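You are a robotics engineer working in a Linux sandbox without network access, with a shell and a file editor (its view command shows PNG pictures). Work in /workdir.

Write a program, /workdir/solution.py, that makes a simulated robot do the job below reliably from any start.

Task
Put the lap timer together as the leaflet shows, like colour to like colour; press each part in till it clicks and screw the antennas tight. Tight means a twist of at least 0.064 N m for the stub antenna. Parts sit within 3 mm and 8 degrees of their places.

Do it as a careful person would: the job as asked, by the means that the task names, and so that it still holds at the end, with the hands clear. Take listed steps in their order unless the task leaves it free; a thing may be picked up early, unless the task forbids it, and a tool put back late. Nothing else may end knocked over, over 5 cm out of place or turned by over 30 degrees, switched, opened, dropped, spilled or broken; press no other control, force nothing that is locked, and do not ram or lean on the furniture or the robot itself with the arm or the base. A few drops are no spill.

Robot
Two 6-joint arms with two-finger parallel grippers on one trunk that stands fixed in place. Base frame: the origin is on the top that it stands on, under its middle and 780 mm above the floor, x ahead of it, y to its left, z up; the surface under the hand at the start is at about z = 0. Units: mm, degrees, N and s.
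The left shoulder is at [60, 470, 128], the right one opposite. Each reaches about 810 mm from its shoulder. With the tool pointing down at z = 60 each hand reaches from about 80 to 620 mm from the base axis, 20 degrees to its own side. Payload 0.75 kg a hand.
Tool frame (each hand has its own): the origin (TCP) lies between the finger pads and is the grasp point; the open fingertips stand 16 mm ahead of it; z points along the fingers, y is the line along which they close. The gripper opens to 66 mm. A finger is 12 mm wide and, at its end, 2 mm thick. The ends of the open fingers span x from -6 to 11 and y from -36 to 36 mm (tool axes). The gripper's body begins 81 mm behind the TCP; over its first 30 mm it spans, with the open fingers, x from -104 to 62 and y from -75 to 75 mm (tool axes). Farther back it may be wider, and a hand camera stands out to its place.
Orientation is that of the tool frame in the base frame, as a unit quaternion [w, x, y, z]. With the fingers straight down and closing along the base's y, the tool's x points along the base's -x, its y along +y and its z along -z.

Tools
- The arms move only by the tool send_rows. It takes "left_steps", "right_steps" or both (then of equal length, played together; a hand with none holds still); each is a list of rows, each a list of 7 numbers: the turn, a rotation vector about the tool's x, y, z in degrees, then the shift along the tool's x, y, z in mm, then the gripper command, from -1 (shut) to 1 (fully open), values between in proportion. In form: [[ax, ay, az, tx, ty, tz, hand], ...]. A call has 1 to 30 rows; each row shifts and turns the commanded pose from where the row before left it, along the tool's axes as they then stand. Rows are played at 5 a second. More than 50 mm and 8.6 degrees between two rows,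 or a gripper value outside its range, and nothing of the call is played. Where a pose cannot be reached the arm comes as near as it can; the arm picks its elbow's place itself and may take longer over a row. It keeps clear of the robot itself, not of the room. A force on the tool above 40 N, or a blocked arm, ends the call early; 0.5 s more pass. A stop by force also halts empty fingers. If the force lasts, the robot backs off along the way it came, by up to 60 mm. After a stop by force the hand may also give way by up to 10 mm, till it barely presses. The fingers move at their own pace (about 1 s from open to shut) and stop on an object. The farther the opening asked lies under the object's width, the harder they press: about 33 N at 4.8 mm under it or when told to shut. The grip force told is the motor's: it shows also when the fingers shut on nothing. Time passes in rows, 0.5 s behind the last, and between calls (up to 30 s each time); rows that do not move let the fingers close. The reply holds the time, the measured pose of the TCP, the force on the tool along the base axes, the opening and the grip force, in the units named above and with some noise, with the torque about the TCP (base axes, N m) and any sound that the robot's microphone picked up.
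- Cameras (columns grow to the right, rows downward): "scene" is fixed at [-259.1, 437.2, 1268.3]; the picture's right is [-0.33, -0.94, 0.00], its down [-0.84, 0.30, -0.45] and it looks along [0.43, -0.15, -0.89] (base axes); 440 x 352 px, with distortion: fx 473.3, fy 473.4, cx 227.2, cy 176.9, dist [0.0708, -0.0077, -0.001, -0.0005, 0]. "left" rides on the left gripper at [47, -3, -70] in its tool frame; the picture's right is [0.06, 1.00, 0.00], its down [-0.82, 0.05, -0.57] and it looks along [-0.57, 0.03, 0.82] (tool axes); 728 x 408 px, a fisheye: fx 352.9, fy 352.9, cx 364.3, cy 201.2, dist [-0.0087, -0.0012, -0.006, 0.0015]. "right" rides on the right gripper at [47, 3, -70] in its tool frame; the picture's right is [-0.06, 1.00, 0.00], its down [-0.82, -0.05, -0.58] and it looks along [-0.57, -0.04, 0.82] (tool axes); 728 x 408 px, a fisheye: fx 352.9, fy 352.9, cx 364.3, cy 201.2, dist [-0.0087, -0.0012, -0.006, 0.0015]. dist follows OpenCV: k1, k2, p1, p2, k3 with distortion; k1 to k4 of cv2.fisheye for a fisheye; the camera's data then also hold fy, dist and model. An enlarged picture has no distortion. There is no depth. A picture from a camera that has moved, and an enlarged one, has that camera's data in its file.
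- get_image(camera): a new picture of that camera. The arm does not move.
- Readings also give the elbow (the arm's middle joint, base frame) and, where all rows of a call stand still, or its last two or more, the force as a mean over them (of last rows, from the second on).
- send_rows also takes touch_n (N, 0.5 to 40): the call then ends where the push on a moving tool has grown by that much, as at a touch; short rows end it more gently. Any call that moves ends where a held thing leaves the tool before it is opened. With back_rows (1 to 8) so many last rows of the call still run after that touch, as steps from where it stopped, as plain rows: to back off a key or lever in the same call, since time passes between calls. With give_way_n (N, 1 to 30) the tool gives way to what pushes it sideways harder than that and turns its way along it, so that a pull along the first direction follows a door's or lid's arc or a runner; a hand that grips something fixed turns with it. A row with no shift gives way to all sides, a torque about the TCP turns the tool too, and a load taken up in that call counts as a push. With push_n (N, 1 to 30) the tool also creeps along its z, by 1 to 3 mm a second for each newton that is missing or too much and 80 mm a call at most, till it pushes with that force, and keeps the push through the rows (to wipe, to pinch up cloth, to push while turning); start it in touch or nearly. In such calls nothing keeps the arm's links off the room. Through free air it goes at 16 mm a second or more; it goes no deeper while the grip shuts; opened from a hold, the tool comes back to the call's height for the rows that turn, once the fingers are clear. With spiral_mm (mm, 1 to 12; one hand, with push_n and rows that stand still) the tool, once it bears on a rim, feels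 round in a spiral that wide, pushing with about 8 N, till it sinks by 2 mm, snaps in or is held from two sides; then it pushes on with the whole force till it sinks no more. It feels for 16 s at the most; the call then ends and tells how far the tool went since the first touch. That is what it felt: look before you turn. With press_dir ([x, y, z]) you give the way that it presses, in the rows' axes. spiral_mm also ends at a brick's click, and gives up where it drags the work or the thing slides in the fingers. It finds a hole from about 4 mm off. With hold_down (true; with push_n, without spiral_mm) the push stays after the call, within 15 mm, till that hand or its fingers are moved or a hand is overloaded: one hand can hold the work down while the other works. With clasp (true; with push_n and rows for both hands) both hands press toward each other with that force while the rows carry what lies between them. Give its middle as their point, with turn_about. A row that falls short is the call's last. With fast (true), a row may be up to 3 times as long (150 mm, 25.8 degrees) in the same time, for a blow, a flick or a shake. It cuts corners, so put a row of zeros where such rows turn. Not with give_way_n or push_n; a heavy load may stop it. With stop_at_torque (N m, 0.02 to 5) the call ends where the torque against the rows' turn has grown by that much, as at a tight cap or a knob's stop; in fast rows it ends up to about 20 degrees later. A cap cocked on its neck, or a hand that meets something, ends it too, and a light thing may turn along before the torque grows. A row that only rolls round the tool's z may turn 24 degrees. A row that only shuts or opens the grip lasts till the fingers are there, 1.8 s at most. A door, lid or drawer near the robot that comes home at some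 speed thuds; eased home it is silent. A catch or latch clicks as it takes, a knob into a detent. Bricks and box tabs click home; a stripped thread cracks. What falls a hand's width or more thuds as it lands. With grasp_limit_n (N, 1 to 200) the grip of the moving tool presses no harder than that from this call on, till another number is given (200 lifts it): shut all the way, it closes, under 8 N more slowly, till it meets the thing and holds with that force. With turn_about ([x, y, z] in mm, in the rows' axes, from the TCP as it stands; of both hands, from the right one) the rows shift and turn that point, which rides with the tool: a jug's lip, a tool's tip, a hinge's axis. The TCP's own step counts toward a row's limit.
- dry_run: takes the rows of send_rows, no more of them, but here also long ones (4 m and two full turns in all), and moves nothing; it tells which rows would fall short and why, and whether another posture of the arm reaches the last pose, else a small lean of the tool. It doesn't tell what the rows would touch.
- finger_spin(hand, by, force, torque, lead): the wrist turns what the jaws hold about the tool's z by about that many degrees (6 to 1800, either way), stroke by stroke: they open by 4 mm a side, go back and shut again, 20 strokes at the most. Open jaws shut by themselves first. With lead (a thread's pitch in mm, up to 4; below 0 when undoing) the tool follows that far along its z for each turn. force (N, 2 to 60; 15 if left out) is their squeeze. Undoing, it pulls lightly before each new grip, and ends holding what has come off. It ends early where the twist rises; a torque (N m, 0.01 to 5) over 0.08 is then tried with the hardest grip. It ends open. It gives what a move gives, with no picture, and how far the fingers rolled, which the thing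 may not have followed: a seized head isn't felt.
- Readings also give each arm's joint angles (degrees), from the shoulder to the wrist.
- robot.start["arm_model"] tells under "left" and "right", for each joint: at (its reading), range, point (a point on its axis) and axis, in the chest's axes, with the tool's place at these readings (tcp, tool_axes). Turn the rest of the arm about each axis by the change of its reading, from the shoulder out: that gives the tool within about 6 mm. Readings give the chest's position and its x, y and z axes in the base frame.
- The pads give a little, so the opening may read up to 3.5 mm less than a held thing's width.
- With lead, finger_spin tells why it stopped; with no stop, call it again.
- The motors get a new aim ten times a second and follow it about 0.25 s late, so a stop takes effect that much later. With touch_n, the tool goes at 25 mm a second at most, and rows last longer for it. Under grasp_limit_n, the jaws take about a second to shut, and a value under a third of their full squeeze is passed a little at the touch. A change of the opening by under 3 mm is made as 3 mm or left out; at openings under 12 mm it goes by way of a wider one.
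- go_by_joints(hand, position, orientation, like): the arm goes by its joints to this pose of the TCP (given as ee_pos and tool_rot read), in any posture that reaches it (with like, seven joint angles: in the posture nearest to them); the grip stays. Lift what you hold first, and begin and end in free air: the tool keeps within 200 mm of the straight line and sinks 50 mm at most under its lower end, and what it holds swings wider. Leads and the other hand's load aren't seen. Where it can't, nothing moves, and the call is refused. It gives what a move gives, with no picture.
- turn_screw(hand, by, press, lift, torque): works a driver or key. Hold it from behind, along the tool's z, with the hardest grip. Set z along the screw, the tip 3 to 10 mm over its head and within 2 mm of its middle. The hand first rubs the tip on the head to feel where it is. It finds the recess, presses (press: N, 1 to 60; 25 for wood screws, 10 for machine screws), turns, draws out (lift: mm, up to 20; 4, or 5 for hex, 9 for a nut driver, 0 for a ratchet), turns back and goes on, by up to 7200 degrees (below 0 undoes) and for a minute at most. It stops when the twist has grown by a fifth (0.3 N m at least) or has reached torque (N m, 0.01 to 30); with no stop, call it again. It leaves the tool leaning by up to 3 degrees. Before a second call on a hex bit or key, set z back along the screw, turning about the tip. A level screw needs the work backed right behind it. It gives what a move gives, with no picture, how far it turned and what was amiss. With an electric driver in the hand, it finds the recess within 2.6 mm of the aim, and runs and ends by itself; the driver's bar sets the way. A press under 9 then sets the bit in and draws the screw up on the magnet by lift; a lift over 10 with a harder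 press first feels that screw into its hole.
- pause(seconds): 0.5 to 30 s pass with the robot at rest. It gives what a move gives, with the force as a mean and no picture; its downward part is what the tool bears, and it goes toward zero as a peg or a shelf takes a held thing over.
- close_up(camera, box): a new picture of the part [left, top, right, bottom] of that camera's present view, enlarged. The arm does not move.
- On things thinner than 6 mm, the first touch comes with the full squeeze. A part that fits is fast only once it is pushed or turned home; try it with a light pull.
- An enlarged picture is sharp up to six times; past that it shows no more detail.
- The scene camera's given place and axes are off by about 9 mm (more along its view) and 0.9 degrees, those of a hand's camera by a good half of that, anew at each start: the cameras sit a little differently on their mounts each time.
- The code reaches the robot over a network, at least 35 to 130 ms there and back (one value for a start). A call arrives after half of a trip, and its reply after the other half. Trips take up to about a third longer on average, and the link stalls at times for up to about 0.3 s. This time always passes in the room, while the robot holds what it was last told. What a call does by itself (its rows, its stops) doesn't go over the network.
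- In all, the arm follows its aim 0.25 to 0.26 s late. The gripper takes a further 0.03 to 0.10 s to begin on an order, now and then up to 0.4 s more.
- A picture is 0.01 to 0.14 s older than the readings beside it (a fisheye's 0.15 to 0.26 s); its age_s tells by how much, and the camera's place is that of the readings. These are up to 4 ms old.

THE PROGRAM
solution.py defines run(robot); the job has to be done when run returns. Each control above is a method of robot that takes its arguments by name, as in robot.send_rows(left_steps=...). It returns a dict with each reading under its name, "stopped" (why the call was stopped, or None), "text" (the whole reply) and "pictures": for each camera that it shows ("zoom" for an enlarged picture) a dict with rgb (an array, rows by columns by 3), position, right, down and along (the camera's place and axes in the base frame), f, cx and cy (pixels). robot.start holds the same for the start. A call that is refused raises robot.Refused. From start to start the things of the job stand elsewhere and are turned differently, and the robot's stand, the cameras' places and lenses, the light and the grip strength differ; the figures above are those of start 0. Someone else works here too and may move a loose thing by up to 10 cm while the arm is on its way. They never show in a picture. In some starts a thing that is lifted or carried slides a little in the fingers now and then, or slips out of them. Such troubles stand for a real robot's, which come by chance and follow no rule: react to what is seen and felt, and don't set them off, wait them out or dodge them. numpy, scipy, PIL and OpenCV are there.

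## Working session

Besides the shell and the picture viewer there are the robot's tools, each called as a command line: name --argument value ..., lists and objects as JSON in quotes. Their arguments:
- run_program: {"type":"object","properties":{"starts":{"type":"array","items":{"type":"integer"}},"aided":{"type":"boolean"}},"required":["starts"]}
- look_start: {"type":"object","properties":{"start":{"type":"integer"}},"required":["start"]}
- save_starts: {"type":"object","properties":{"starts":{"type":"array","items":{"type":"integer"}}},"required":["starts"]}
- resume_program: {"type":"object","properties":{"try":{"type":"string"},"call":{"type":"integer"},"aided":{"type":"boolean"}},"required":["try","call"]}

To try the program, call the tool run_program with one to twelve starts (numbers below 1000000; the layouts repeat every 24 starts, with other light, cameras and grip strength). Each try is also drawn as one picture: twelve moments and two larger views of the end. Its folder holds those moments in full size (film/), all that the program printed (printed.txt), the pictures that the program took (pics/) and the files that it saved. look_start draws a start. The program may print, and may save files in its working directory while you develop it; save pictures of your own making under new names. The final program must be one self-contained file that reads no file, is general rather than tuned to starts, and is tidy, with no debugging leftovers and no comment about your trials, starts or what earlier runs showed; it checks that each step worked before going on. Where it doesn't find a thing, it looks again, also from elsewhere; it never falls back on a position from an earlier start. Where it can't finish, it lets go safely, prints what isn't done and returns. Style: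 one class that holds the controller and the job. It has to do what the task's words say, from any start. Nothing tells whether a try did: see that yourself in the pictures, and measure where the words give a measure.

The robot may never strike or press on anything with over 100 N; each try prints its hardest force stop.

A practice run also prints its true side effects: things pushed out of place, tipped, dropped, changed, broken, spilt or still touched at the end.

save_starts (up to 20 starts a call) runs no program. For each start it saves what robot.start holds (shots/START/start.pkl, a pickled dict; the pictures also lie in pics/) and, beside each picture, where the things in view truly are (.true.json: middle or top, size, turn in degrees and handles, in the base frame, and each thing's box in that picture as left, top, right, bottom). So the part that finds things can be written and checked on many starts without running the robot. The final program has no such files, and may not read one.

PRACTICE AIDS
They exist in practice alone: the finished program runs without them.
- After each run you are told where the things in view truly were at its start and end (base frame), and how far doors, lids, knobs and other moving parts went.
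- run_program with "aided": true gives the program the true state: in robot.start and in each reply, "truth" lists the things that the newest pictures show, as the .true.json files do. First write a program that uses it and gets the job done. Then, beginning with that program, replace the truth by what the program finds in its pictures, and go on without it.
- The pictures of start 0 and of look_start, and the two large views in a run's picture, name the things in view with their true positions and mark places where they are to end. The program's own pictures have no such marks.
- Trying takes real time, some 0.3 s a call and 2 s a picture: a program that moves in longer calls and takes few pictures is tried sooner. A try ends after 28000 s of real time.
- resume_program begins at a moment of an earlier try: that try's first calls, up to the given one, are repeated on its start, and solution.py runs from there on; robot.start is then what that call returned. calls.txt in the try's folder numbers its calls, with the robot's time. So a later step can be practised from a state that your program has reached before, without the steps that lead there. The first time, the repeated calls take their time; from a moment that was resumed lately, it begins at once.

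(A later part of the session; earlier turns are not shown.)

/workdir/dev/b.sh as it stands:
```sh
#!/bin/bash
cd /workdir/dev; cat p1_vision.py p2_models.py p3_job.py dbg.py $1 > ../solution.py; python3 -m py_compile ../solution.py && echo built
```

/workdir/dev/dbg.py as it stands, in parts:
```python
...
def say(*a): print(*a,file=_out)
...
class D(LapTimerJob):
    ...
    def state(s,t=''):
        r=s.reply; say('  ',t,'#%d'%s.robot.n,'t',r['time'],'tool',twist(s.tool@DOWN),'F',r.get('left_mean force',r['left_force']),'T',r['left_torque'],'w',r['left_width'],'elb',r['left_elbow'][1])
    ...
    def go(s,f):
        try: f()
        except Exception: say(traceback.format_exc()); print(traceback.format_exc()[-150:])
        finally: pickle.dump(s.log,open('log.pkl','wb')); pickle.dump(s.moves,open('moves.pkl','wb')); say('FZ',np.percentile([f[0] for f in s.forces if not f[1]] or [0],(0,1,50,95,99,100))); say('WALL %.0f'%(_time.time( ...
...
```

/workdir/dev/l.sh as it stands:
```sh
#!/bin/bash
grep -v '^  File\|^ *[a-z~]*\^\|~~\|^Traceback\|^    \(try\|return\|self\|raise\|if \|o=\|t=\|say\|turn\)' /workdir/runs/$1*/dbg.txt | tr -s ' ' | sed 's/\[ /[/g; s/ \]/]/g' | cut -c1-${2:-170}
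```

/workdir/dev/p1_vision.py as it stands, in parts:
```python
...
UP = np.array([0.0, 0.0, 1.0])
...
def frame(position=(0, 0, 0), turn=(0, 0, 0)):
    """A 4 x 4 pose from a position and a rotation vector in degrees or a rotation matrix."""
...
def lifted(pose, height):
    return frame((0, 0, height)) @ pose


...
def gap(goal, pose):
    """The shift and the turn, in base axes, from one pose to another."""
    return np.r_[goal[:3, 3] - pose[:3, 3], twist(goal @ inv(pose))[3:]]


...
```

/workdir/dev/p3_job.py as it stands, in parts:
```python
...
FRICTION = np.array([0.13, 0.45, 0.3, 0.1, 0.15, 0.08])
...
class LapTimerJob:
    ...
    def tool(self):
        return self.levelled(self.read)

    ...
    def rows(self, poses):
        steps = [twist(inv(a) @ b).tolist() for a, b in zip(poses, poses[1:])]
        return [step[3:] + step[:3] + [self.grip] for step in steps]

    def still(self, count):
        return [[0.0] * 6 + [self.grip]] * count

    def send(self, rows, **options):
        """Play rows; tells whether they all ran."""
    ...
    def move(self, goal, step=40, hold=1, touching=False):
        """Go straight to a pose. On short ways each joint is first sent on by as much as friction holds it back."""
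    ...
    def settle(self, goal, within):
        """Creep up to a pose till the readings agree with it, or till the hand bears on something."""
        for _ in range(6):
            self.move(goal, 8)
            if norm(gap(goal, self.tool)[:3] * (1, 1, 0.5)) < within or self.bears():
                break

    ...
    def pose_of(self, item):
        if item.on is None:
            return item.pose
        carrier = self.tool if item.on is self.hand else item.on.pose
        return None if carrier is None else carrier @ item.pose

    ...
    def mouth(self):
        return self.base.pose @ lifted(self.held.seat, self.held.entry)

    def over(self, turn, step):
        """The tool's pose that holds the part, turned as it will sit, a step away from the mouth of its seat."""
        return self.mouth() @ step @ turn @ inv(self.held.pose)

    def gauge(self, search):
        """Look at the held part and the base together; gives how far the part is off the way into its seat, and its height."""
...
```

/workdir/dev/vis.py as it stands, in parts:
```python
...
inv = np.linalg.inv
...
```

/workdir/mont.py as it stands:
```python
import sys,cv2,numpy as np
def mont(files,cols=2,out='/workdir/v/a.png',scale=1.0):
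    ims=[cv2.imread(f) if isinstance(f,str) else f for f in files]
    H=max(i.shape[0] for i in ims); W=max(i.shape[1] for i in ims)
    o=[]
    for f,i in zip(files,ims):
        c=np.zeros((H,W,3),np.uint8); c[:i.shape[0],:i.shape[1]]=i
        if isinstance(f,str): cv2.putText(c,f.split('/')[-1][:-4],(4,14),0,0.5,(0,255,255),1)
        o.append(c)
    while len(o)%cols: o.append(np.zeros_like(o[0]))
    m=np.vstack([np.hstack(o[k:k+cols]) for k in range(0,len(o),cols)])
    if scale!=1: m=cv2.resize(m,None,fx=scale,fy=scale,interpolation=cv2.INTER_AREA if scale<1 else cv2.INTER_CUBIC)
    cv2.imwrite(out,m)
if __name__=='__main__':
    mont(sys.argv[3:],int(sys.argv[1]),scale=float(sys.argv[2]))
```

View /workdir/v/a.png

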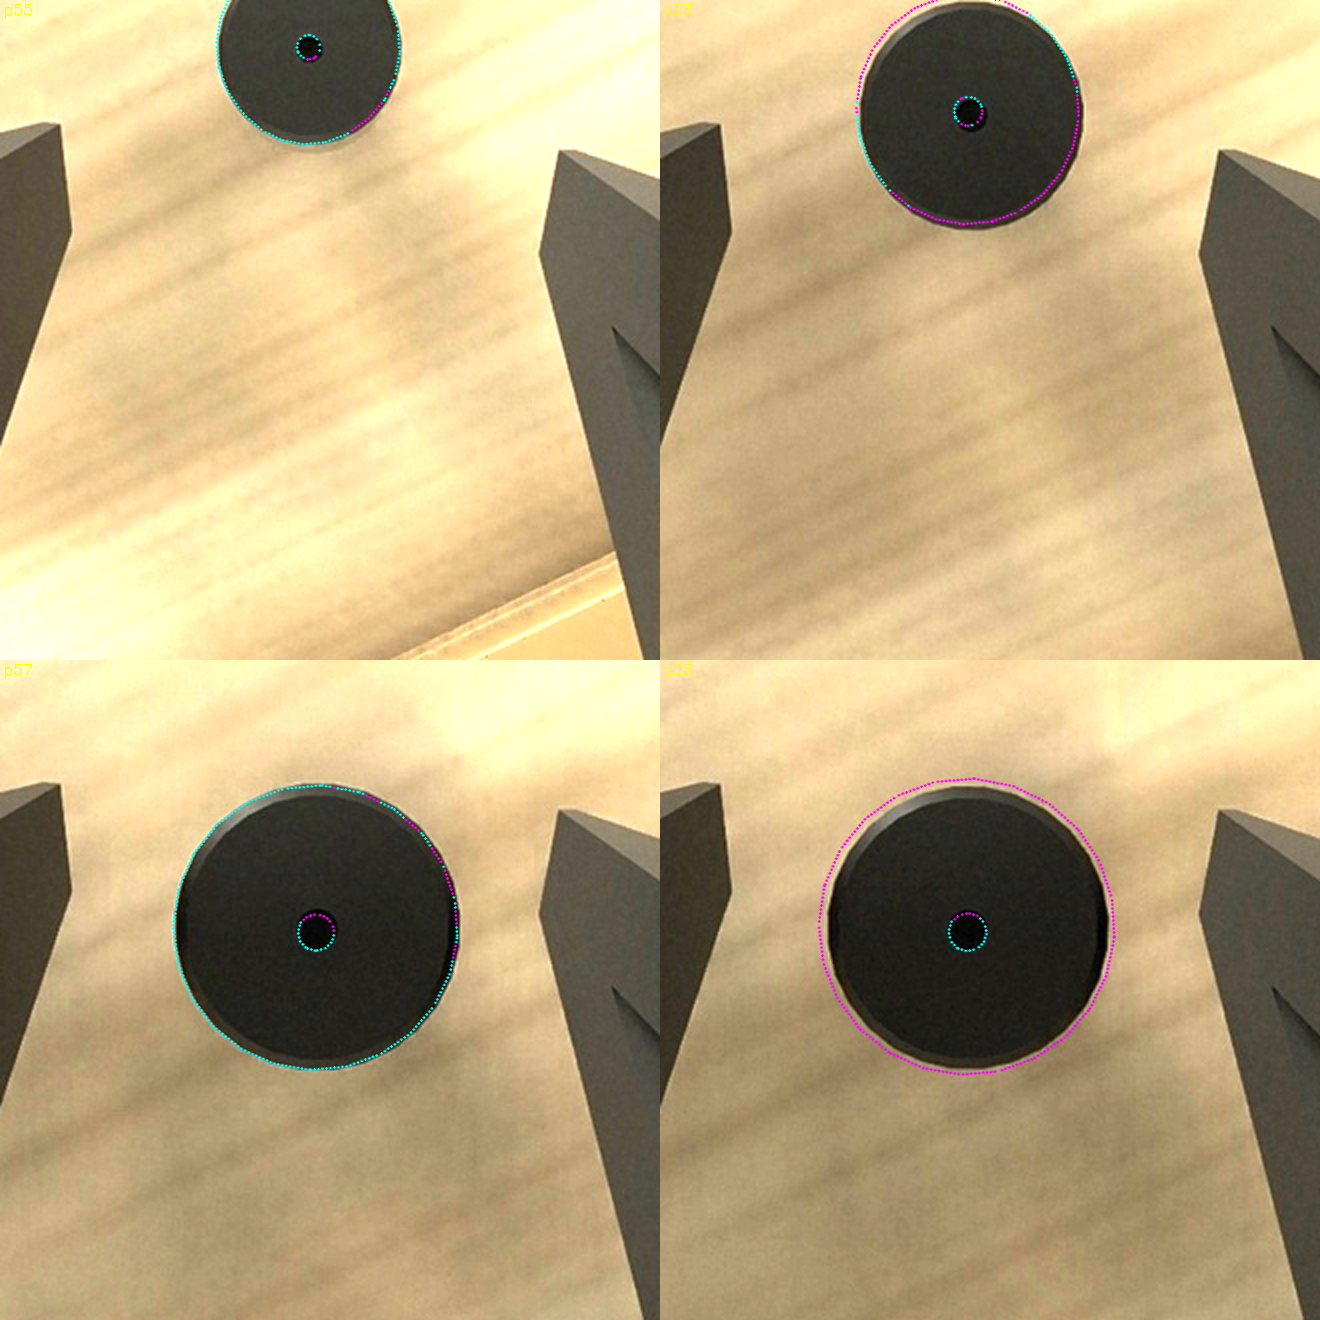

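```bash
cd /workdir/dev; ./l.sh 042_start29 200 | awk '/===== beeper/{f=1} f' | grep -v 'p[0-9]* base' | head -60; echo ......;  ./l.sh 042_start44 200 | awk '/===== beeper/{f=1} /===== cell/{f=0} f' | grep -v 'p[0-9]* base' | head -60
```

```text
===== beeper #189 p52
 grip cost 3 tool [229.3 272.2 25.2 0.1 -0.1 -15.2] open 42 0.5s
 travelled 5s #192 t 270.3 tool [227.5 270.3 109.5 0.3 -0.2 -15.1] F [0.28, -0.57, 3.01] T [0.15, 0.05, 0.02] w 41.8 elb 476.9
 p52 rack 0.81 233 [327.3 89.8 -2.2] lean [-1.3 -0.6] rise -0.4 
 p53 seek beeper 0.85 [225.3 281.2 -2.4 -0. -5.6 0.1] 2s
 grip cost 4 tool [223.6 280.7 23.5 1.5 -5.5 -29.8] open 42 0.2s
 travelled 5s #195 t 274.8 tool [214.7 280.9 109.4 1.4 -5.6 -29.6] F [2.62, -4.25, 1.11] T [0.11, 0.13, 0.06] w 41.8 elb 502.2
 p54 sight 0.81/187 0.10/185 [223.8 281.2 0.2 -0.4 -4.5 0.1]
 p55 sight 0.07/232 0.06/239 None
TROUBLE the beeper is not where it was
===== beeper #200 p56
 travelled 3s #201 t 282.9 tool [222.8 280.9 198.9 -0.2 -0.1 -35.] F [0.23, -0.7, -2.78] T [-0.09, -0.19, -0.02] w 65.8 elb 505.9
 p56 rack 0.86 414 [332.5 86.7 -1.5] lean [-1.4 -0.7] rise 0.1 
 p56 seek beeper 0.74 [192.2 360.8 9.4 54. 77.7 -53.8] 1s
 grip cost 167 DETOUR tool [199.4 341.4 20.5 11. 15.6 -68.8] open 31 5.9s
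 travelled 8s #203 t 291.6 tool [210.8 313.4 109.5 10.6 14.4 -68.6] F [0.4, -0.41, 2.44] T [0.14, 0.1, 0.04] w 30.8 elb 465.8
 p57 rack 0.81 565 [331.8 88.6 -2.] lean [-2.2 -0.1] rise -0.5 
 p58 seek beeper 0.82 [194.4 363.4 7.2 54.7 78.1 -54.] 1s
 grip cost 168 DETOUR tool [201.5 343.9 18.1 11.5 16.2 -69.2] open 31 5.7s
 travelled 7s #206 t 298.4 tool [211.6 318.9 99.5 11.5 16.1 -69.7] F [0.42, -0.47, 2.8] T [0.07, 0.05, -0.01] w 30.8 elb 460.0
 p59 sight 0.81/189 0.37/189 [195.3 362.9 8.9 54.9 78.3 -53.9]
 p60 sight 0.81/235 0.33/236 [195.7 363.2 9.4 55. 78.2 -54.1]
 p61 sight 0.88/295 [195.8 363.6 10.3 55.1 78.2 -54.1]
 p62 sight 0.88/291 [195.7 363.6 10.2 55.1 78.1 -54.2]
 reached [0.4 0.4 -0.4]
 grip #220 t 313.1 tool [203.4 343.6 21.8 11.4 16.2 -69.5] F [2.08, -2.24, -0.86] T [0.13, 0.14, 0.07] w 20.5 elb 433.9
SET DOWN
 travelled 9s #223 t 320.9 tool [162.2 179.7 81.1 -16.4 -17.4 -89.4] F [1.36, -2.63, 1.63] T [0.17, 0.04, -0.06] w 20.5 elb 480.2
 p63 rack 0.86 323 [324.3 89.8 -2.3] lean [-0.2 -0.9] rise 3.0 
 ! call 226 ["stopped in row 11: touch"]
===== beeper #229 p64
 grip cost 74 tool [162.7 170.8 20.9 13.9 28.4 -99.5] open 42 0.6s
 travelled 4s #230 t 334.1 tool [173.4 131.6 101.5 13.2 27.4 -99.1] F [-1.83, 5.51, -0.72] T [-0.19, 0.01, 0.04] w 42.5 elb 308.9
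 p64 rack 0.78 350 [328.1 89.5 -1.9] lean [-1.7 -1.1] rise 2.0 
 p65 seek beeper 0.95 [162.8 186.9 3.4 38.6 37.2 -82.3] 1s
 grip cost 81 tool [163.5 169.8 22.5 13.6 26.1 -98.9] open 42 0.7s
 travelled 3s #233 t 337.5 tool [173.6 134. 97.7 13.7 26.4 -98.9] F [2.72, -8.49, -0.81] T [0.14, 0.1, 0.01] w 42.5 elb 310.1
 p66 sight 0.92/187 [163.5 187.6 3.9 38.8 36.9 -82.5]
 p67 sight 0.92/226 [163.6 188.1 3.8 39. 36.6 -82.6]
 p68 sight 0.87/289 [163.6 188.6 4.6 38.7 36.5 -82.6]
 p69 sight 0.86/289 [163.8 188.6 4.4 38.7 36.4 -82.7]
 p70 sight 0.87/287 [163.9 188.5 4.7 38.6 36.2 -82.7]
 reached [1.2 1.2 -0.6]
 grip #247 t 351.3 tool [163.7 171.2 24. 13.7 25.2 -99.4] F [0.54, -1.03, -0.91] T [0.14, 0.0, -0.03] w 20.5 elb 310.0
 travelled 7s #250 t 357.2 tool [330.7 166. 86.9 -12.6 -21. -57.] F [4.57, -5.21, -0.67] T [0.16, 0.11, -0.01] w 20.5 elb 416.0
 held 0.94 0.94/1 [-8.7 -0.1 -24.6 3.1 23.9 14.8] miss [-2.9 -84. 42.] h 42.0
 held 0.91 0.91/5 [-8.8 -0.1 -24.5 3.1 24.1 14.8] miss [3.4 3.5 31.2] h 31.2
 held 0.74 0.74/13 [-8.6 -0.1 -24.7 3.1 24. 14.8] miss [1.1 -0.4 14.3] h 14.3
 held 0.69 0.69/13 [-8.8 -0.2 -24.5 3. 24.2 14.8] miss [-0.7 0.6 5.3] h 5.3
 peck from [0.7 -1. 2.2] #263
 held 0.73 0.73/13 [-8.8 -0.1 -24.5 3. 24.2 14.8] miss [1.3 -1.1 0.7] h 0.7
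 peck from [1.2 -0.5 2.7] #271
 held 0.71 0.71/13 [-8.8 -0.1 -24.4 3. 24.2 14.8] miss [1.4 -2.1 0.8] h 0.8
 peck from [1. 1.1 1.5] #279
 held 0.72 0.72/13 [-8.8 -0.2 -24.5 3. 24.2 14.8] miss [2.7 -2.5 0.8] h 0.8
 peck from [-0.5 -0.3 2.] #283
 held 0.77 0.77/5 [-8.9 -0.1 -24.4 3.1 24.4 14.8] miss [-0.6 0.6 -0.1] h -0.1
 peck from [-0.1 0.3 1.7] #287
 held 0.72 0.72/13 [-8.8 -0.1 -24.4 3. 24.2 14.8] miss [1.7 -1.4 0.7] h 0.7
 peck from [-0.2 -0.6 1.3] #292
......
===== beeper #214 p52
 grip cost 316 DETOUR tool [525.5 22.6 22.3 -3.8 -18. -23.8] open 42 6.6s
 travelled 14s #217 t 298.2 tool [501.1 30.6 83.3 -2.3 -17.8 -24.2] F [12.05, -12.56, 0.21] T [0.1, 0.19, 0.03] w 41.9 elb 275.1
 p52 rack 1.00 0 [229. 85. -0.4] lean [-0.4 1.2] rise -1.7 
 p53 seek beeper 0.98 [523.6 24.5 1.3 0.2 0.5 -2.9] 1s
 grip cost 68 tool [520.7 24.5 26.9 -0.4 -23.5 -2.9] open 42 1.1s
 travelled 8s #222 t 303.9 tool [489.1 28. 103.4 -0.2 -23.1 -2.5] F [10.55, -13.8, 0.37] T [0.12, 0.19, 0.03] w 41.9 elb 267.9
 p54 sight 1.00/171 [522.9 23.6 1.7 0.2 0.6 -2.9]
 p55 sight 1.00/222 [522.1 23.7 1.6 0.2 0.6 -2.9]
 p56 sight 0.83/264 0.88/264 [522.7 22.9 2.1 0.2 0.2 -2.9]
 reached [-0.2 0. -0.2]
 grip #234 t 316.6 tool [519.6 23. 26.7 -0.5 -23.5 -3.] F [7.11, -8.31, -0.61] T [0.2, 0.08, 0.05] w 20.5 elb 255.0
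 travelled 13s #239 t 325.7 tool [274.3 157.3 84.2 -3.4 -22.9 -15.4] F [0.0, -0.33, 3.2] T [0.11, 0.14, 0.15] w 20.5 elb 410.9
 held 0.95 0.95/1 [-7.9 0. -24.2 0.1 23.8 -0.] miss [2.7 -78.1 39.9] h 39.9
 held 0.93 0.93/5 [-7.9 0. -24.1 0.1 23.7 -0.] miss [0.7 0.9 28.5] h 28.5
 held 0.70 0.73/13 [-7.9 0.2 -24.2 0.2 23.8 -0.1] miss [1.6 -0.8 14.5] h 14.5
 held 0.80 0.80/5 [-7.9 0.1 -24.1 0.2 23.7 -0.] miss [-0.8 0.5 7.5] h 7.5
 peck from [0.7 -0.3 1.3] #253
 held 0.92 0.92/5 [-8. 0.1 -24. 0.2 23.7 -0.] miss [0.6 -0.1 0.9] h 0.9
 peck from [0.1 -0.2 1.9] #257
 held 0.91 0.91/5 [-8.1 0.1 -23.9 0.2 23.9 -0.] miss [-1. 0.1 0.] h 0.0
 peck from [0.4 0.3 1.] #265
 held 0.93 0.93/1 [-8. 0.1 -24. 0.2 23.8 -0.] miss [2.8 -1.7 0.9] h 0.9
 peck from [0.6 -1.1 2.3] #273
 held 0.90 0.90/5 [-8. 0.1 -24. 0.2 23.8 -0.] miss [0.3 -0.4 0.9] h 0.9
 peck from [-0.3 0.9 1.8] #278
 held 0.92 0.92/5 [-8. 0.1 -24. 0.2 23.9 -0.] miss [1.3 -0.4 0.9] h 0.9
 peck from [0.3 -0.3 1.4] #281
 held 0.94 0.94/1 [-8. 0. -24. 0.2 23.9 -0.] miss [2.3 -2.3 0.8] h 0.8
 peck from [1.1 1. 0.8] #285
 held 0.92 0.92/5 [-8. 0.1 -24. 0.2 23.9 -0.] miss [1.2 -0.1 0.9] h 0.9
 peck from [-1.2 -0.9 1.4] #290
 held 0.92 0.92/5 [-8.1 0.1 -23.9 0.2 24. -0.] miss [-1.1 -0.2 0.1] h 0.1
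 peck from [1.7 -2. 2.1] #298
 held 0.95 0.95/1 [-8. 0.1 -24. 0.2 23.9 -0.] miss [3. -2.8 0.8] h 0.8
 peck from [-1.6 2. 1.2] #306
 held 0.92 0.92/5 [-8.1 0.1 -24. 0.2 23.9 -0.] miss [0.6 0.5 0.8] h 0.8
TROUBLE the beeper did not go into its place
===== beeper #309 p71
 travelled 7s #312 t 410.0 tool [269.1 152.2 88.4 -4.5 -23.2 -15.6] F [-0.02, -0.3, 2.55] T [0.16, 0.1, 0.1] w 20.5 elb 413.1
 held 0.88 0.88/5 [-7.9 0.1 -24.1 0.3 24. -0.1] miss [-2.8 -83.3 44.7] h 44.7
 held 0.94 0.94/1 [-8. 0.1 -24. 0.3 24. -0.1] miss [1.3 0.4 27.6] h 27.6
 held 0.75 0.75/5 [-7.9 0.2 -24.1 0.5 24.1 -0.1] miss [0.4 0.3 16.8] h 16.8
 held 0.79 0.79/5 [-7.9 0.2 -24.1 0.5 24. -0.1] miss [0.3 0.3 7.1] h 7.1
 peck from [0.3 -0.1 1.5] #326
 held 0.92 0.92/5 [-8.1 0.1 -23.9 0.4 24.1 -0.1] miss [1.6 -0.6 0.9] h 0.9
 peck from [-0.3 0.3 1.8] #331
 held 0.81 0.81/5 [-8.2 0. -23.8 0.4 24. -0.1] miss [-1.8 0.6 -2.8] h -2.8
 before #333 t 433.5 tool [269.5 234.4 41.5 -3.7 -23.9 -15.8] F [-0.5, -0.8, 3.2] T [0.13, 0.05, 0.12] w 20.5 elb 444.0
 ! call 334 ['heard: snap', "stopped in row 10: touch"]
 pushed #335 t 437.9 tool [268.6 235.1 37.5 -3.6 -24. -15.8] F [0.94, 1.21, -3.37] T [-0.29, -0.22, -0.13] w 20.5 elb 443.0
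 seat 0.91 102 [-13.6 -51. 12.2 -0.3 0.5 -15.] off 1.9
```

```bash
cd /workdir/dev; cat > t19.py <<'E'
from off import *
np.set_printoptions(precision=2,suppress=True,linewidth=170)
def load(r):
    M=pickle.load(open(glob.glob('/workdir/runs/'+r+'*/moves.pkl')[0],'rb'))
    for m in M:
        J=m['J']; turns=np.linalg.solve(J,gap(m['goal'],m['r0']))
        way=np.clip(turns*np.maximum(norm(J[:3],axis=0),0.6)/0.8,-1,1)*(np.abs(turns).max()<15)
        m['lead']=np.abs(way)*(np.sign(way)*FRICTION-m['slack']); m['turns']=turns; m['cmd']=turns+m['lead']
        m['act']=np.linalg.solve(J,gap(m['r1'],m['r0']))
    return M
if __name__=='__main__':
    M=load(sys.argv[1]); a,b=int(sys.argv[2]),int(sys.argv[3])
    for m in M:
        if a<=m['call']<=b: print(m['call'],'T' if m['touch'] else ' ','want',m['turns'][:3],'cmd',m['cmd'][:3],'act',m['act'][:3],'slack',m['slack'][:3],'err',gap(m['r1'],m['goal'])[:3]*-1,'F',np.round(m['F'],0), 'wrist',(m['act']-m['turns'])[3:])
    print(M[200]['J'])
E
python3 t19.py 042_start37 212 266
```

```text
212   want [ 0.34 -0.11  0.56] cmd [ 0.6  -0.81  0.56] act [ 0.35 -0.03  0.38] slack [-0.13  0.45  0.3 ] err [-0.78  0.96 -0.36] F [ 2. -3.  1.] wrist [-0.11 -0.01  0.16]
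214   want [-0.46  0.87  0.34] cmd [-0.72  1.65  0.34] act [-0.99  1.11  0.14] slack [ 0.13 -0.33  0.3 ] err [-2.9  -0.41  0.7 ] F [-0.  0.  2.] wrist [-0.03 -0.24 -0.38]
215   want [ 0.53 -0.25  0.21] cmd [ 0.79 -1.15  0.21] act [ 0.71 -0.41  0.36] slack [-0.13  0.45  0.3 ] err [ 2.1  -1.71 -0.6 ] F [ 3. -6. -3.] wrist [ 0.17  0.57 -0.39]
216   want [-0.18  0.16 -0.15] cmd [-0.44  1.06 -0.75] act [-0.04  0.54 -0.43] slack [ 0.13 -0.45  0.3 ] err [-0.1   1.89  1.  ] F [-2.  4.  1.] wrist [-0.   -0.06  0.56]
218   want [-0.49  0.53  0.22] cmd [-0.49  0.53  0.82] act [-0.67  0.51 -0.06] slack [-0.13  0.45 -0.3 ] err [-1.77  1.42 -1.04] F [ 0. -0.  2.] wrist [-0.03 -0.15 -0.21]
219   want [0.17 0.03 0.27] cmd [0.43 0.03 0.27] act [0.04 0.07 0.41] slack [-0.13  0.45  0.3 ] err [-0.27 -1.28  0.66] F [ 2. -1.  2.] wrist [-0.05 -0.03 -0.19]
220   want [ 0.14 -0.04 -0.13] cmd [ 0.14 -0.28 -0.73] act [ 0.26 -0.02 -0.45] slack [0.13 0.41 0.3 ] err [ 0.03  1.42 -1.14] F [-1.  4. -0.] wrist [ 0.09  0.26 -0.17]
221   want [-0.12 -0.02  0.31] cmd [-0.34 -0.1   0.91] act [-0.05  0.11  0.33] slack [ 0.13  0.15 -0.3 ] err [0.03 0.82 0.86] F [ 1. -2.  2.] wrist [-0.06 -0.25  0.06]
222   want [-0.07 -0.13 -0.01] cmd [-0.07 -0.47 -0.09] act [-0.03 -0.02  0.03] slack [-0.13 -0.06  0.3 ] err [-0.07  0.62  0.86] F [ 1. -4. -2.] wrist [-0.07 -0.27  0.04]
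223   want [-0.04 -0.11 -0.04] cmd [-0.04 -0.11 -0.23] act [-0.26 -0.12  0.12] slack [-0.13 -0.45  0.18] err [-0.97 -0.78  0.66] F [ 0. -3. -2.] wrist [-0.11 -0.32  0.07]
224 T want [0.22 0.66 0.16] cmd [0.48 1.56 0.64] act [ 0.23  0.15 -0.01] slack [-0.13 -0.45 -0.18] err [-0.57 -1.58 -4.24] F [-1.  0. 14.] wrist [-0.19  0.94 -0.39]
226   want [-0.32  0.05 -0.54] cmd [-0.58 -0.12 -1.3 ] act [-0.63  0.37 -0.77] slack [0.13 0.95 0.46] err [-1.22 -1.2   0.71] F [-6.  9.  7.] wrist [ 0.08  0.31 -0.24]
227   want [ 0.31 -0.32  0.24] cmd [ 0.57 -1.22  0.84] act [-0.   -0.16  0.2 ] slack [-0.13  0.45 -0.3 ] err [-1.22 -1.2   0.71] F [ 1. -2.  2.] wrist [-0.    0.01 -0.38]
228   want [ 0.31 -0.16  0.04] cmd [ 0.31 -0.16  0.04] act [ 0.45 -0.   -0.05] slack [ 0.13 -0.45  0.3 ] err [0.18 1.3  0.61] F [ 2. -2. -1.] wrist [-0.03 -0.14  0.47]
229   want [-0.14 -0.16  0.09] cmd [-0.39 -0.16  0.09] act [-0.03 -0.13  0.14] slack [ 0.13 -0.45  0.3 ] err [0.58 0.9  0.61] F [ 2. -4. -3.] wrist [ 0.05 -0.23  0.15]
230   want [-0.11 -0.04 -0.05] cmd [-0.11 -0.04 -0.32] act [-0.02 -0.02  0.02] slack [-0.13 -0.45  0.3 ] err [0.68 0.1  0.41] F [ 1.  0. -4.] wrist [ 0.05 -0.05 -0.12]
231   want [-0.09 -0.01 -0.07] cmd [-0.09 -0.01 -0.24] act [ 0.06 -0.06 -0.26] slack [-0.13 -0.45 -0.05] err [ 0.28  0.9  -1.09] F [-1.  1. -3.] wrist [ 0.03  0.25 -0.23]
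232 T want [-0.15  0.68  0.52] cmd [-0.15  1.54  1.12] act [0.19 0.1  0.41] slack [-0.13 -0.41 -0.3 ] err [ 0.28  1.9  -3.89] F [-2. -1. 18.] wrist [-0.18  0.2  -0.1 ]
234   want [-0.76  0.23 -0.7 ] cmd [-0.42 -0.36 -1.41] act [-1.26  0.37 -0.78] slack [-0.47  1.04  0.4 ] err [-2.05 -0.53  0.86] F [-2.  5.  0.] wrist [ 0.12 -0.31 -0.24]
235   want [ 0.49 -0.15  0.09] cmd [ 0.75 -1.05  0.59] act [ 0.29  0.01 -0.1 ] slack [-0.13  0.45 -0.3 ] err [-0.75  0.37  0.46] F [ 3. -5. -4.] wrist [ 0.22 -0.06 -0.34]
236   want [ 0.21 -0.16  0.19] cmd [ 0.21 -0.16  0.19] act [ 0.46 -0.13  0.28] slack [ 0.13 -0.45  0.3 ] err [0.45 0.67 0.26] F [ 3. -5. -3.] wrist [-0.28 -0.12  0.09]
237   want [-0.26 -0.03 -0.09] cmd [-0.52 -0.03 -0.6 ] act [-0.35 -0.01  0.  ] slack [ 0.13 -0.45  0.3 ] err [-0.55 -0.83  0.26] F [ 2. -2. -4.] wrist [-0.16 -0.04  0.18]
238   want [ 0.09 -0.01 -0.09] cmd [ 0.25 -0.01 -0.09] act [ 0.03 -0.06 -0.1 ] slack [-0.13 -0.45 -0.3 ] err [-0.05  0.37 -0.04] F [ 0.  1. -4.] wrist [ 0.12 -0.13  0.14]
239 T want [0.06 0.69 0.33] cmd [0.07 1.54 0.93] act [ 0.29  0.37 -0.07] slack [ 0.09 -0.4  -0.3 ] err [-0.35  1.87 -3.64] F [-4.  5. 13.] wrist [-0.09  0.5  -0.34]
241   want [-0.36 -0.15 -0.29] cmd [-0.37 -1.37 -1.29] act [-0.64  0.19 -1.13] slack [-0.12  0.77  0.7 ] err [-2.98  2.64 -1.21] F [ 1. -1. -4.] wrist [ 0.11  0.22 -0.42]
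242   want [ 0.27 -0.36  0.84] cmd [ 0.53 -0.36  1.44] act [ 0.31 -0.3   0.96] slack [-0.13 -0.45 -0.3 ] err [ 0.82 -0.86  0.69] F [ 4. -6. -2.] wrist [0.07 0.1  0.13]
243   want [-0.04 -0.06 -0.11] cmd [-0.11 -0.06 -0.71] act [ 0.07 -0.11 -0.27] slack [ 0.13 -0.45  0.3 ] err [ 0.22  1.44 -0.71] F [ 1. -3. -2.] wrist [ 0.11 -0.    0.07]
244   want [-0.11  0.05  0.16] cmd [-0.17  0.35  0.76] act [-0.06  0.    0.12] slack [-0.05 -0.45 -0.3 ] err [ 0.12  0.94 -0.21] F [ 2. -2.  0.] wrist [ 0.06 -0.13  0.09]
245   want [-0.05  0.05  0.04] cmd [-0.05  0.22  0.04] act [-0.29  0.09  0.09] slack [-0.13 -0.1   0.3 ] err [-0.28 -1.46  0.49] F [ 0. -2.  0.] wrist [ 0.15  0.09 -0.52]
246   want [ 0.24 -0.04 -0.05] cmd [ 0.5  -0.32 -0.31] act [ 0.4  -0.07  0.13] slack [-0.13  0.45  0.3 ] err [ 1.42 -0.36  0.59] F [ 1.  0. -2.] wrist [0.08 0.01 0.11]
247 T want [-0.17  0.66  0.15] cmd [-0.43  0.92  0.59] act [ 0.06 -0.03  0.17] slack [ 0.13  0.2  -0.14] err [ 0.92 -0.26 -4.11] F [-3. -0. 12.] wrist [-0.01  0.57 -0.17]
249   want [-0.68  0.2  -0.65] cmd [-0.46 -0.49 -1.23] act [-0.85  0.23 -0.58] slack [-0.35  1.15  0.28] err [-1.27 -0.78  0.2 ] F [-1.  2. -2.] wrist [-0.26 -0.12  0.09]
250   want [ 0.17 -0.02 -0.07] cmd [ 0.43 -0.18 -0.07] act [-0.03 -0.05 -0.31] slack [-0.13  0.45 -0.3 ] err [-1.17  0.32 -1.  ] F [-0.  1. -2.] wrist [ 0.1   0.13 -0.32]
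251   want [0.19 0.02 0.24] cmd [0.19 0.04 0.84] act [0.06 0.02 0.25] slack [ 0.13  0.32 -0.3 ] err [-0.17  0.12  0.3 ] F [ 1. -3.  1.] wrist [ 0.18 -0.16  0.06]
252 T want [0.13 0.65 0.32] cmd [0.13 0.75 0.32] act [0.42 0.1  0.19] slack [0.13 0.35 0.3 ] err [ 0.43  0.72 -4.  ] F [-2.  1. 10.] wrist [-0.15  0.54 -0.34]
254   want [-0.49  0.25 -0.79] cmd [-0.46 -0.3  -1.52] act [-0.48  0.29 -1.14] slack [-0.16  1.01  0.43] err [-1.27  1.55 -1.3 ] F [-2.  4.  1.] wrist [-0.13  0.12  0.02]
255   want [-0.01 -0.04  0.35] cmd [-0.01 -0.29  0.95] act [-0.13 -0.1   0.59] slack [-0.13  0.45 -0.3 ] err [ 0.13 -1.45  0.6 ] F [ 0. -2.  0.] wrist [ 0.01 -0.08 -0.15]
256   want [ 0.12  0.06 -0.23] cmd [ 0.34  0.42 -0.83] act [-0.04  0.06 -0.28] slack [-0.13 -0.45  0.3 ] err [-0.47  0.15  0.1 ] F [-2.  5. -1.] wrist [ 0.16 -0.13 -0.21]
257   want [ 0.16 -0.    0.05] cmd [ 0.16 -0.    0.32] act [0.12 0.   0.03] slack [ 0.13 -0.09 -0.3 ] err [-0.07  0.25  0.1 ] F [-0.  2.  1.] wrist [ 0.08 -0.08  0.06]
258 T want [0.04 0.63 0.35] cmd [0.04 1.18 0.66] act [ 0.45  0.5  -0.18] slack [ 0.13 -0.1  -0.01] err [ 0.03  0.75 -3.9 ] F [-6.  6. 20.] wrist [-0.33  1.17 -0.53]
260   want [-0.98 -0.4  -0.06] cmd [-0.83 -1.44 -0.7 ] act [-0.63  0.16 -0.58] slack [-0.28  0.59  0.82] err [0.84 2.26 0.94] F [-2. -2.  1.] wrist [ 0.09  0.41 -0.09]
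261   want [-0.35 -0.56  0.51] cmd [-0.35 -0.56  1.11] act [-0.64 -0.26  0.47] slack [-0.13 -0.45 -0.3 ] err [-1.56 -0.74  1.44] F [ 3. -8.  0.] wrist [-0.13 -0.16 -0.08]
262   want [ 0.28 -0.31  0.05] cmd [ 0.54 -0.31  0.05] act [ 0.18 -0.11  0.12] slack [-0.13 -0.45  0.3 ] err [-0.46 -1.44  1.04] F [ 4. -5. -1.] wrist [-0.17  0.1   0.39]
263   want [ 0.11 -0.2  -0.07] cmd [ 0.11 -0.2  -0.44] act [-0.02 -0.3   0.06] slack [ 0.13 -0.45  0.3 ] err [ 0.74 -1.64  0.04] F [ 2. -3. -2.] wrist [ 0.26  0.21 -0.11]
264   want [ 0.13  0.1  -0.13] cmd [ 0.13  0.72 -0.23] act [ 0.05 -0.07  0.01] slack [ 0.13 -0.45 -0.2 ] err [ 0.74 -1.14 -0.26] F [-1.  4.  0.] wrist [ 0.23  0.12 -0.31]
265   want [ 0.08  0.17 -0.14] cmd [ 0.08  0.28 -0.14] act [-0.03  0.11 -0.14] slack [ 0.13  0.34 -0.3 ] err [-1.26  0.96 -0.16] F [-0.  2.  1.] wrist [-0.14 -0.41 -0.19]
266 T want [0.11 0.7  0.33] cmd [0.11 0.7  0.93] act [0.17 0.12 0.23] slack [ 0.13  0.45 -0.3 ] err [-0.66  0.26 -3.96] F [-2.  3. 12.] wrist [-0.18  0.36 -0.22]
[[-3.96 -0.6  -3.02 -2.66 -0.67 -0.01]
 [-3.73  1.14  5.72 -0.36  3.37 -0.04]
 [-0.   -5.24 -3.96 -1.13  0.56 -0.01]
 [ 0.    0.88  0.88 -0.36  0.91 -0.37]
 [ 0.    0.47  0.47  0.69  0.12 -0.22]
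 [-1.    0.    0.    0.63  0.4   0.91]]
```

```bash
cd /workdir/dev; grep -l "spiral\|went" ../runs/*/dbg.txt | head -20; grep -h -B2 -A3 "went\|spiral" ../runs/0[12]*/dbg.txt | cut -c1-260 | head -70; sed -n 218,226p ../runs/042_start37/calls.txt | cut -c1-150
```

```text
../runs/019_start22/dbg.txt
../runs/019_start3/dbg.txt
../runs/020_start22/dbg.txt
../runs/020_start3/dbg.txt
       held 0.60 [ -0.8   0.1 -40.1   0.7  -0.5   0.4] miss [ 0.6 -0.2 10.7]
   before #30 t 41.1 tool [364.5 344.8  62.1  -0.9   0.4   2.1] F [6.2, -1.7, 0.8] T [-0.01, 0.24, 0.06] w 24.9 elb 445.0
   ! call 31 ['the left tool went since the first touch: [2.8, -0.6, -5.4]', 'heard: snap', 'stopped in row 10 (left hand): it sank and bears again, or is held from two sides; the commanded pose is now the measured one']
   pushed #32 t 46.7 tool [366.9 344.6  53.3  -0.8  -1.1   0.4] F [-0.36, 0.06, 4.99] T [0.05, -0.07, -0.09] w 24.9 elb 444.0
    p12 base 0.86 477 [347.6 286.7   2.9] lean [2.7 1.8] rise -0.1 
       held 0.54 [ -5.5   0.3 -36.9   2.3   4.1  -0.7] miss [-1.3 -0.1  4.6]
--
       held 0.67 [ -2.    0.1 -42.7   0.6   0.3   0.6] miss [-0.2  0.  10.2]
   before #59 t 70.3 tool [364.1 306.3  64.3  -0.4  -0.1   2.3] F [6.6, -2.3, -0.4] T [0.04, 0.2, 0.03] w 24.9 elb 433.2
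   ! call 60 ['the left tool went since the first touch: [2.9, -0.3, -5.3]', 'heard: snap', 'stopped in row 10 (left hand): it sank and bears again, or is held from two sides; the commanded pose is now the measured one']
   pushed #61 t 75.8 tool [366.7 306.6  55.1  -0.7  -1.7   2.2] F [0.8, -0.04, 3.69] T [0.02, 0.15, 0.02] w 24.9 elb 432.1
    p22 base 0.84 401 [345.4 286.8   2.8] lean [2.8 1.7] rise -0.1 
       held 0.72 [ -5.9   0.6 -41.5   1.6   6.5   1. ] miss [-0.7  0.1  2. ]
--
       held 0.50 [ -2.3   0.2 -40.4   0.4   0.2   0.2] miss [ 0.3 -0.3 11.3]
   before #88 t 103.6 tool [ 359.2  267.1   63.1    0.8   -0.4 -176.9] F [0.6, -1.0, 2.6] T [0.07, 0.15, 0.02] w 24.9 elb 419.1
   ! call 89 ['the left tool went since the first touch: [0.7, 0.1, -5.1]', 'heard: snap', 'stopped in row 10 (left hand): it sank and bears again, or is held from two sides; the commanded pose is now the measured one']
   pushed #90 t 110.9 tool [ 362.   268.7   54.6    2.3   -1.6 -176.7] F [-0.71, 0.34, 3.46] T [0.12, 0.02, -0.01] w 24.9 elb 418.1
    p32 base 0.53 235 [342.5 285.2   2.9] lean [3.  1.9] rise -1.1 
       held 0.51 [ -0.5  -0.1 -39.7   0.6  -3.2   0.6] miss [ 0.1 -0.3  3. ]
--
       held 0.62 [ -1.6   0.2 -43.9   0.9   0.4   0.3] miss [-0.2  0.1  9.4]
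   before #121 t 139.8 tool [362.2 230.8  64.6  -0.6  -1.1   2.7] F [6.5, -3.8, -1.2] T [0.06, 0.17, 0.03] w 24.9 elb 401.9
   ! call 122 ['the left tool went since the first touch: [1.0, -0.4, -4.5]', 'heard: snap', 'stopped in row 10 (left hand): it sank and bears again, or is held from two sides; the commanded pose is now the measured one']
   pushed #123 t 146.8 tool [363.4 231.1  56.9  -1.4  -2.6   2.7] F [-0.34, 0.06, 2.22] T [0.08, -0.04, -0.05] w 24.9 elb 402.0
    p44 base 0.78 268 [341.1 286.8   2.6] lean [3.1 2. ] rise -0.8 
       held 0.66 [ -3.3   0.7 -44.1   1.6   3.5   0.3] miss [-0.1 -0.1  1.2]
--
       held 0.55 [ -2.1   0.2 -40.8   0.4   2.5   0.4] miss [ 0.5 -0.1 10.4]
   before #148 t 169.1 tool [330.  313.7  62.6  -0.1  -2.3   2.1] F [5.1, -3.5, -1.5] T [0.05, 0.19, 0.02] w 56.7 elb 446.0
   ! call 149 ['the left tool went since the first touch: [3.0, -0.3, -5.8]', 'heard: snap', 'stopped in row 10 (left hand): it sank and bears again, or is held from two sides; the commanded pose is now the measured one']
   pushed #150 t 177.7 tool [332.2 314.4  52.9  -0.3  -3.6   2.3] F [-0.1, 0.13, 4.2] T [0.23, 0.06, -0.01] w 56.7 elb 444.1
    p53 base 0.59 314 [345.2 288.    2.9] lean [2.9 1.5] rise -0.2 
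       held 0.65 [ -7.    0.3 -39.9   0.6  11.1   0.4] miss [-1.7 -0.   0.9]
--
       held 0.78 [ -4.1   0.  -20.8  -2.8  23.3 -14.9] miss [ 0.2  0.5 10.5]
   before #182 t 208.8 tool [333.2 244.6  41.5 -11.6 -21.2 -55.3] F [5.3, -3.2, -4.3] T [-0.09, -0.13, 0.09] w 20.4 elb 440.1
   ! call 183 ['the left tool went since the first touch: [0.2, 0.4, -6.8]', 'heard: snap', 'stopped in row 10 (left hand): it sank and bears again, or is held from two sides; the commanded pose is now the measured one']
   pushed #184 t 214.0 tool [334.4 244.9  32.2 -12.  -22.6 -56. ] F [0.83, -0.26, 0.07] T [0.05, 0.02, -0.07] w 20.4 elb 436.9
    p65 base 0.52 149 [346.5 293.    3.8] lean [1.9 1.9] rise -3.4 
       held 0.59 [ -5.6  -0.1 -17.7  -3.2  25.  -14.9] miss [-0.6  1.1  3.8]
--
       held 0.68 [ -1.9  -0.2 -38.6   1.5  -0.9   1.2] miss [-0.9  0.  10.3]
   before #36 t 46.3 tool [316.8 349.1  60.2  -1.3   0.9  -2.3] F [3.6, -3.7, -0.7] T [0.0, 0.32, 0.06] w 24.8 elb 452.9
   ! call 37 ['the left tool went since the first touch: [1.1, -0.3, -4.4]', 'heard: snap', 'stopped in row 10 (left hand): it sank and bears again, or is held from two sides; the commanded pose is now the measured one']
   pushed #38 t 54.5 tool [317.7 349.1  54.   -1.8  -0.8  -2.2] F [0.27, -0.38, 2.41] T [0.17, -0.06, -0.03] w 24.8 elb 453.0
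    p15 base 0.93 479 [295.9 291.3  -0.9] lean [-0.6 -0.9] rise 0.3 
       held 0.69 [ -4.6   0.2 -37.    2.6   2.2   1.2] miss [-1.3 -0.1  5.7]
--
       held 0.74 [ -2.3  -0.2 -42.5   0.1   0.9   0.3] miss [-0.2 -0.  10.2]
   before #63 t 77.2 tool [317.4 311.   64.1  -0.4  -0.2  -1.1] F [0.3, -0.4, 2.5] T [0.06, 0.23, 0.03] w 24.8 elb 442.0
   ! call 64 ['the left tool went since the first touch: [2.8, -0.2, -5.5]', 'heard: snap', 'stopped in row 10 (left hand): it sank and bears again, or is held from two sides; the commanded pose is now the measured one']
   pushed #65 t 85.4 tool [319.2 310.9  54.8  -0.9  -0.8  -1.3] F [0.44, -0.07, 3.13] T [0.09, 0.04, -0.02] w 24.8 elb 438.9
    p24 base 0.85 414 [296.6 291.9  -0.9] lean [-0.7 -0.8] rise 0.0 
       held 0.74 [ -5.4   0.4 -41.3   1.4   5.9   0.9] miss [-0.6  0.1  2.1]
--
       held 0.60 [  1.2  -1.3 -45.5  -2.6   0.9  -1.5] miss [3.7 0.3 9.9]
   before #96 t 116.0 tool [ 318.9  272.8   66.7    8.5   -4.2 -178.7] F [-3.5, 4.0, -1.5] T [-0.05, -0.17, -0.02] w 24.8 elb 436.0
   ! call 97 ['the left tool went since the first touch: [0.2, 0.7, -1.7]']
   pushed #97 t 133.9 tool [ 319.5  272.8   59.7   10.8   -5.9 -178. ] F [1.78, 1.0, 9.96] T [-0.09, -0.21, -0.08] w 24.8 elb 435.1
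    p36 base 0.54 227 [300.3 291.1  -0.6] lean [-0.3 -1. ] rise 0.3 
       held 0.56 [  4.4  -1.6 -45.2  -2.5  -4.5  -2. ] miss [ 4.2 -1.7  3.1]
--
       held 0.20 [  4.4  -1.6 -45.2  -2.5  -4.5  -2. ] miss [-0.4  0.  11.1]
   before #114 t 153.1 tool [307.8 274.4  67.9   2.7   4.3  -0. ] F [4.7, -3.1, -2.2] T [-0.16, -0.12, 0.07] w 24.8 elb 421.0
   ! call 115 ['the left tool went since the first touch: [1.5, -0.9, -3.2]']
   pushed #115 t 172.6 tool [310.2 272.9  35.    3.6   3.9   0.2] F [-0.46, 0.24, 9.67] T [0.25, 0.21, -0.06] w 24.8 elb 407.0
    p43 base 0.84 300 [291.7 294.1  -1.6] lean [-0.5 -0.8] rise -0.3 
       held 0.07 [  4.4  -1.6 -45.2  -2.5  -4.5  -2. ] miss [  2.3  -0.4 -21.3]
--
218 304.0 s send_rows
219 305.2 s send_rows
220 306.5 s send_rows
221 307.7 s send_rows
222 308.9 s send_rows
223 310.1 s send_rows
224 311.9 s send_rows
225 312.0 s close_up
226 313.4 s send_rows
```

```bash
cd /workdir/dev; cat > x5.py <<'E'
def run(robot):
    j=D(robot,'042_start37',223)
    def f():
        part=j.held
        turn=min(part.turns,key=lambda t:norm(gap(j.over(t,frame()),j.tool)[3:]))
        for x,y in ((0,0),(-1.5,0),(0,2),(0,-2),(3,0),(0,0)):
            for mode in ('spiral','rub'):
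                say('== aim',x,y,mode)
                j.settle(j.over(turn,frame((x,y,1.5))),0.8)
                t=j.reply['time']
                if mode=='spiral':
                    j.send(j.still(3),push_n=5,spiral_mm=4,press_dir=(-UP@j.tool[:3,:3]).tolist())
                    j.slack[:]=0
                else:
                    j.move(j.over(turn,frame((x,y,-2.5))),1.5,touching=True)
                    z0=(inv(j.mouth())@j.pose_of(part))[2,3]
                    last=np.zeros(3)
                    for k in range(12):
                        pts=[np.array([r*np.cos(a),r*np.sin(a),0]) for a in (k+np.arange(1,5)/4)*np.pi/2 for r in [min(4,1.5+a/np.pi*0.5)]]
                        poses=[frame(p-last)@j.read for p in [last]+pts]; last=pts[-1]
                        j.send(j.rows(poses)); o=(inv(j.mouth())@j.pose_of(part))[:3,3]
                        say('    rub',last[:2],o,j.reply['left_force'])
                        if o[2]<z0-1.5: break
                    j.slack[:]=0
                j.state('after %.0fs'%(j.reply['time']-t)); j.gauge(0)
                if j.clicked: return
                j.move(lifted(j.tool,10),3)
    j.go(f)
E
./b.sh x5.py
```

```text
built
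```

resume_program --try "042_start37" --call 223

```text
start 37: the program ran to its end; ended at 527 s after 97 calls; force stops 0; side effects: lt beeper is still touched; picture: runs/043_start37/film.png
truly, at the start (base frame, mm): red receiver card middle [211.0, 52.0, 24.0], turned -89.0 degrees; yellow receiver card middle [210.0, 144.0, 24.0], turned -89.0 degrees; green receiver card middle [212.0, 6.0, 24.0], turned -89.0 degrees; blue receiver card middle [210.0, 98.0, 24.0], turned -89.0 degrees; processor card middle [255.0, 118.0, 24.0], turned -89.0 degrees; round beeper middle [150.0, -13.0, 11.0], turned 143.0 degrees; purple cell middle [401.0, 63.0, 9.0], turned -88.0 degrees; purple cell middle [288.0, 111.0, 22.0], turned 90.0 degrees; timer hood middle [320.0, 479.0, 32.0], turned 160.0 degrees; stub antenna middle [370.0, 147.0, 39.0], turned -89.0 degrees; stub antenna middle [370.0, 101.0, 39.0], turned -89.0 degrees; stub antenna middle [371.0, 55.0, 39.0], turned -89.0 degrees; stub antenna middle [372.0, 9.0, 39.0], turned -89.0 degrees; timer parts rack middle [289.0, 76.0, 10.0], turned -89.0 degrees; timer leaflet middle [556.0, 249.0, 133.0], turned -93.0 degrees; timer base middle [297.0, 290.0, 18.0], turned -90.0 degrees
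truly, at the end (base frame, mm): yellow receiver card middle [311.0, 312.0, 32.0], turned -89.0 degrees; green receiver card middle [311.0, 275.0, 31.0], turned -89.0 degrees; blue receiver card middle [311.0, 237.0, 31.0], turned -89.0 degrees; processor card middle [276.0, 320.0, 31.0], turned -89.0 degrees; round beeper middle [271.0, 242.0, 36.0], turned 34.0 degrees; purple cell middle [401.0, 63.0, 9.0], turned -88.0 degrees; purple cell middle [288.0, 113.0, 22.0], turned 90.0 degrees; timer hood middle [320.0, 479.0, 32.0], turned 160.0 degrees; stub antenna middle [370.0, 147.0, 39.0], turned -90.0 degrees; stub antenna middle [370.0, 101.0, 39.0], turned -90.0 degrees; stub antenna middle [370.0, 55.0, 39.0], turned -90.0 degrees; stub antenna middle [371.0, 9.0, 39.0], turned -90.0 degrees; timer base middle [292.0, 293.0, 18.0], turned -89.0 degrees; timer parts rack middle [289.0, 78.0, 10.0], turned -90.0 degrees; spare motor middle [311.0, -453.0, 20.0], turned -35.0 degrees; spare motor middle [305.0, -497.0, 20.0], turned -110.0 degrees
```

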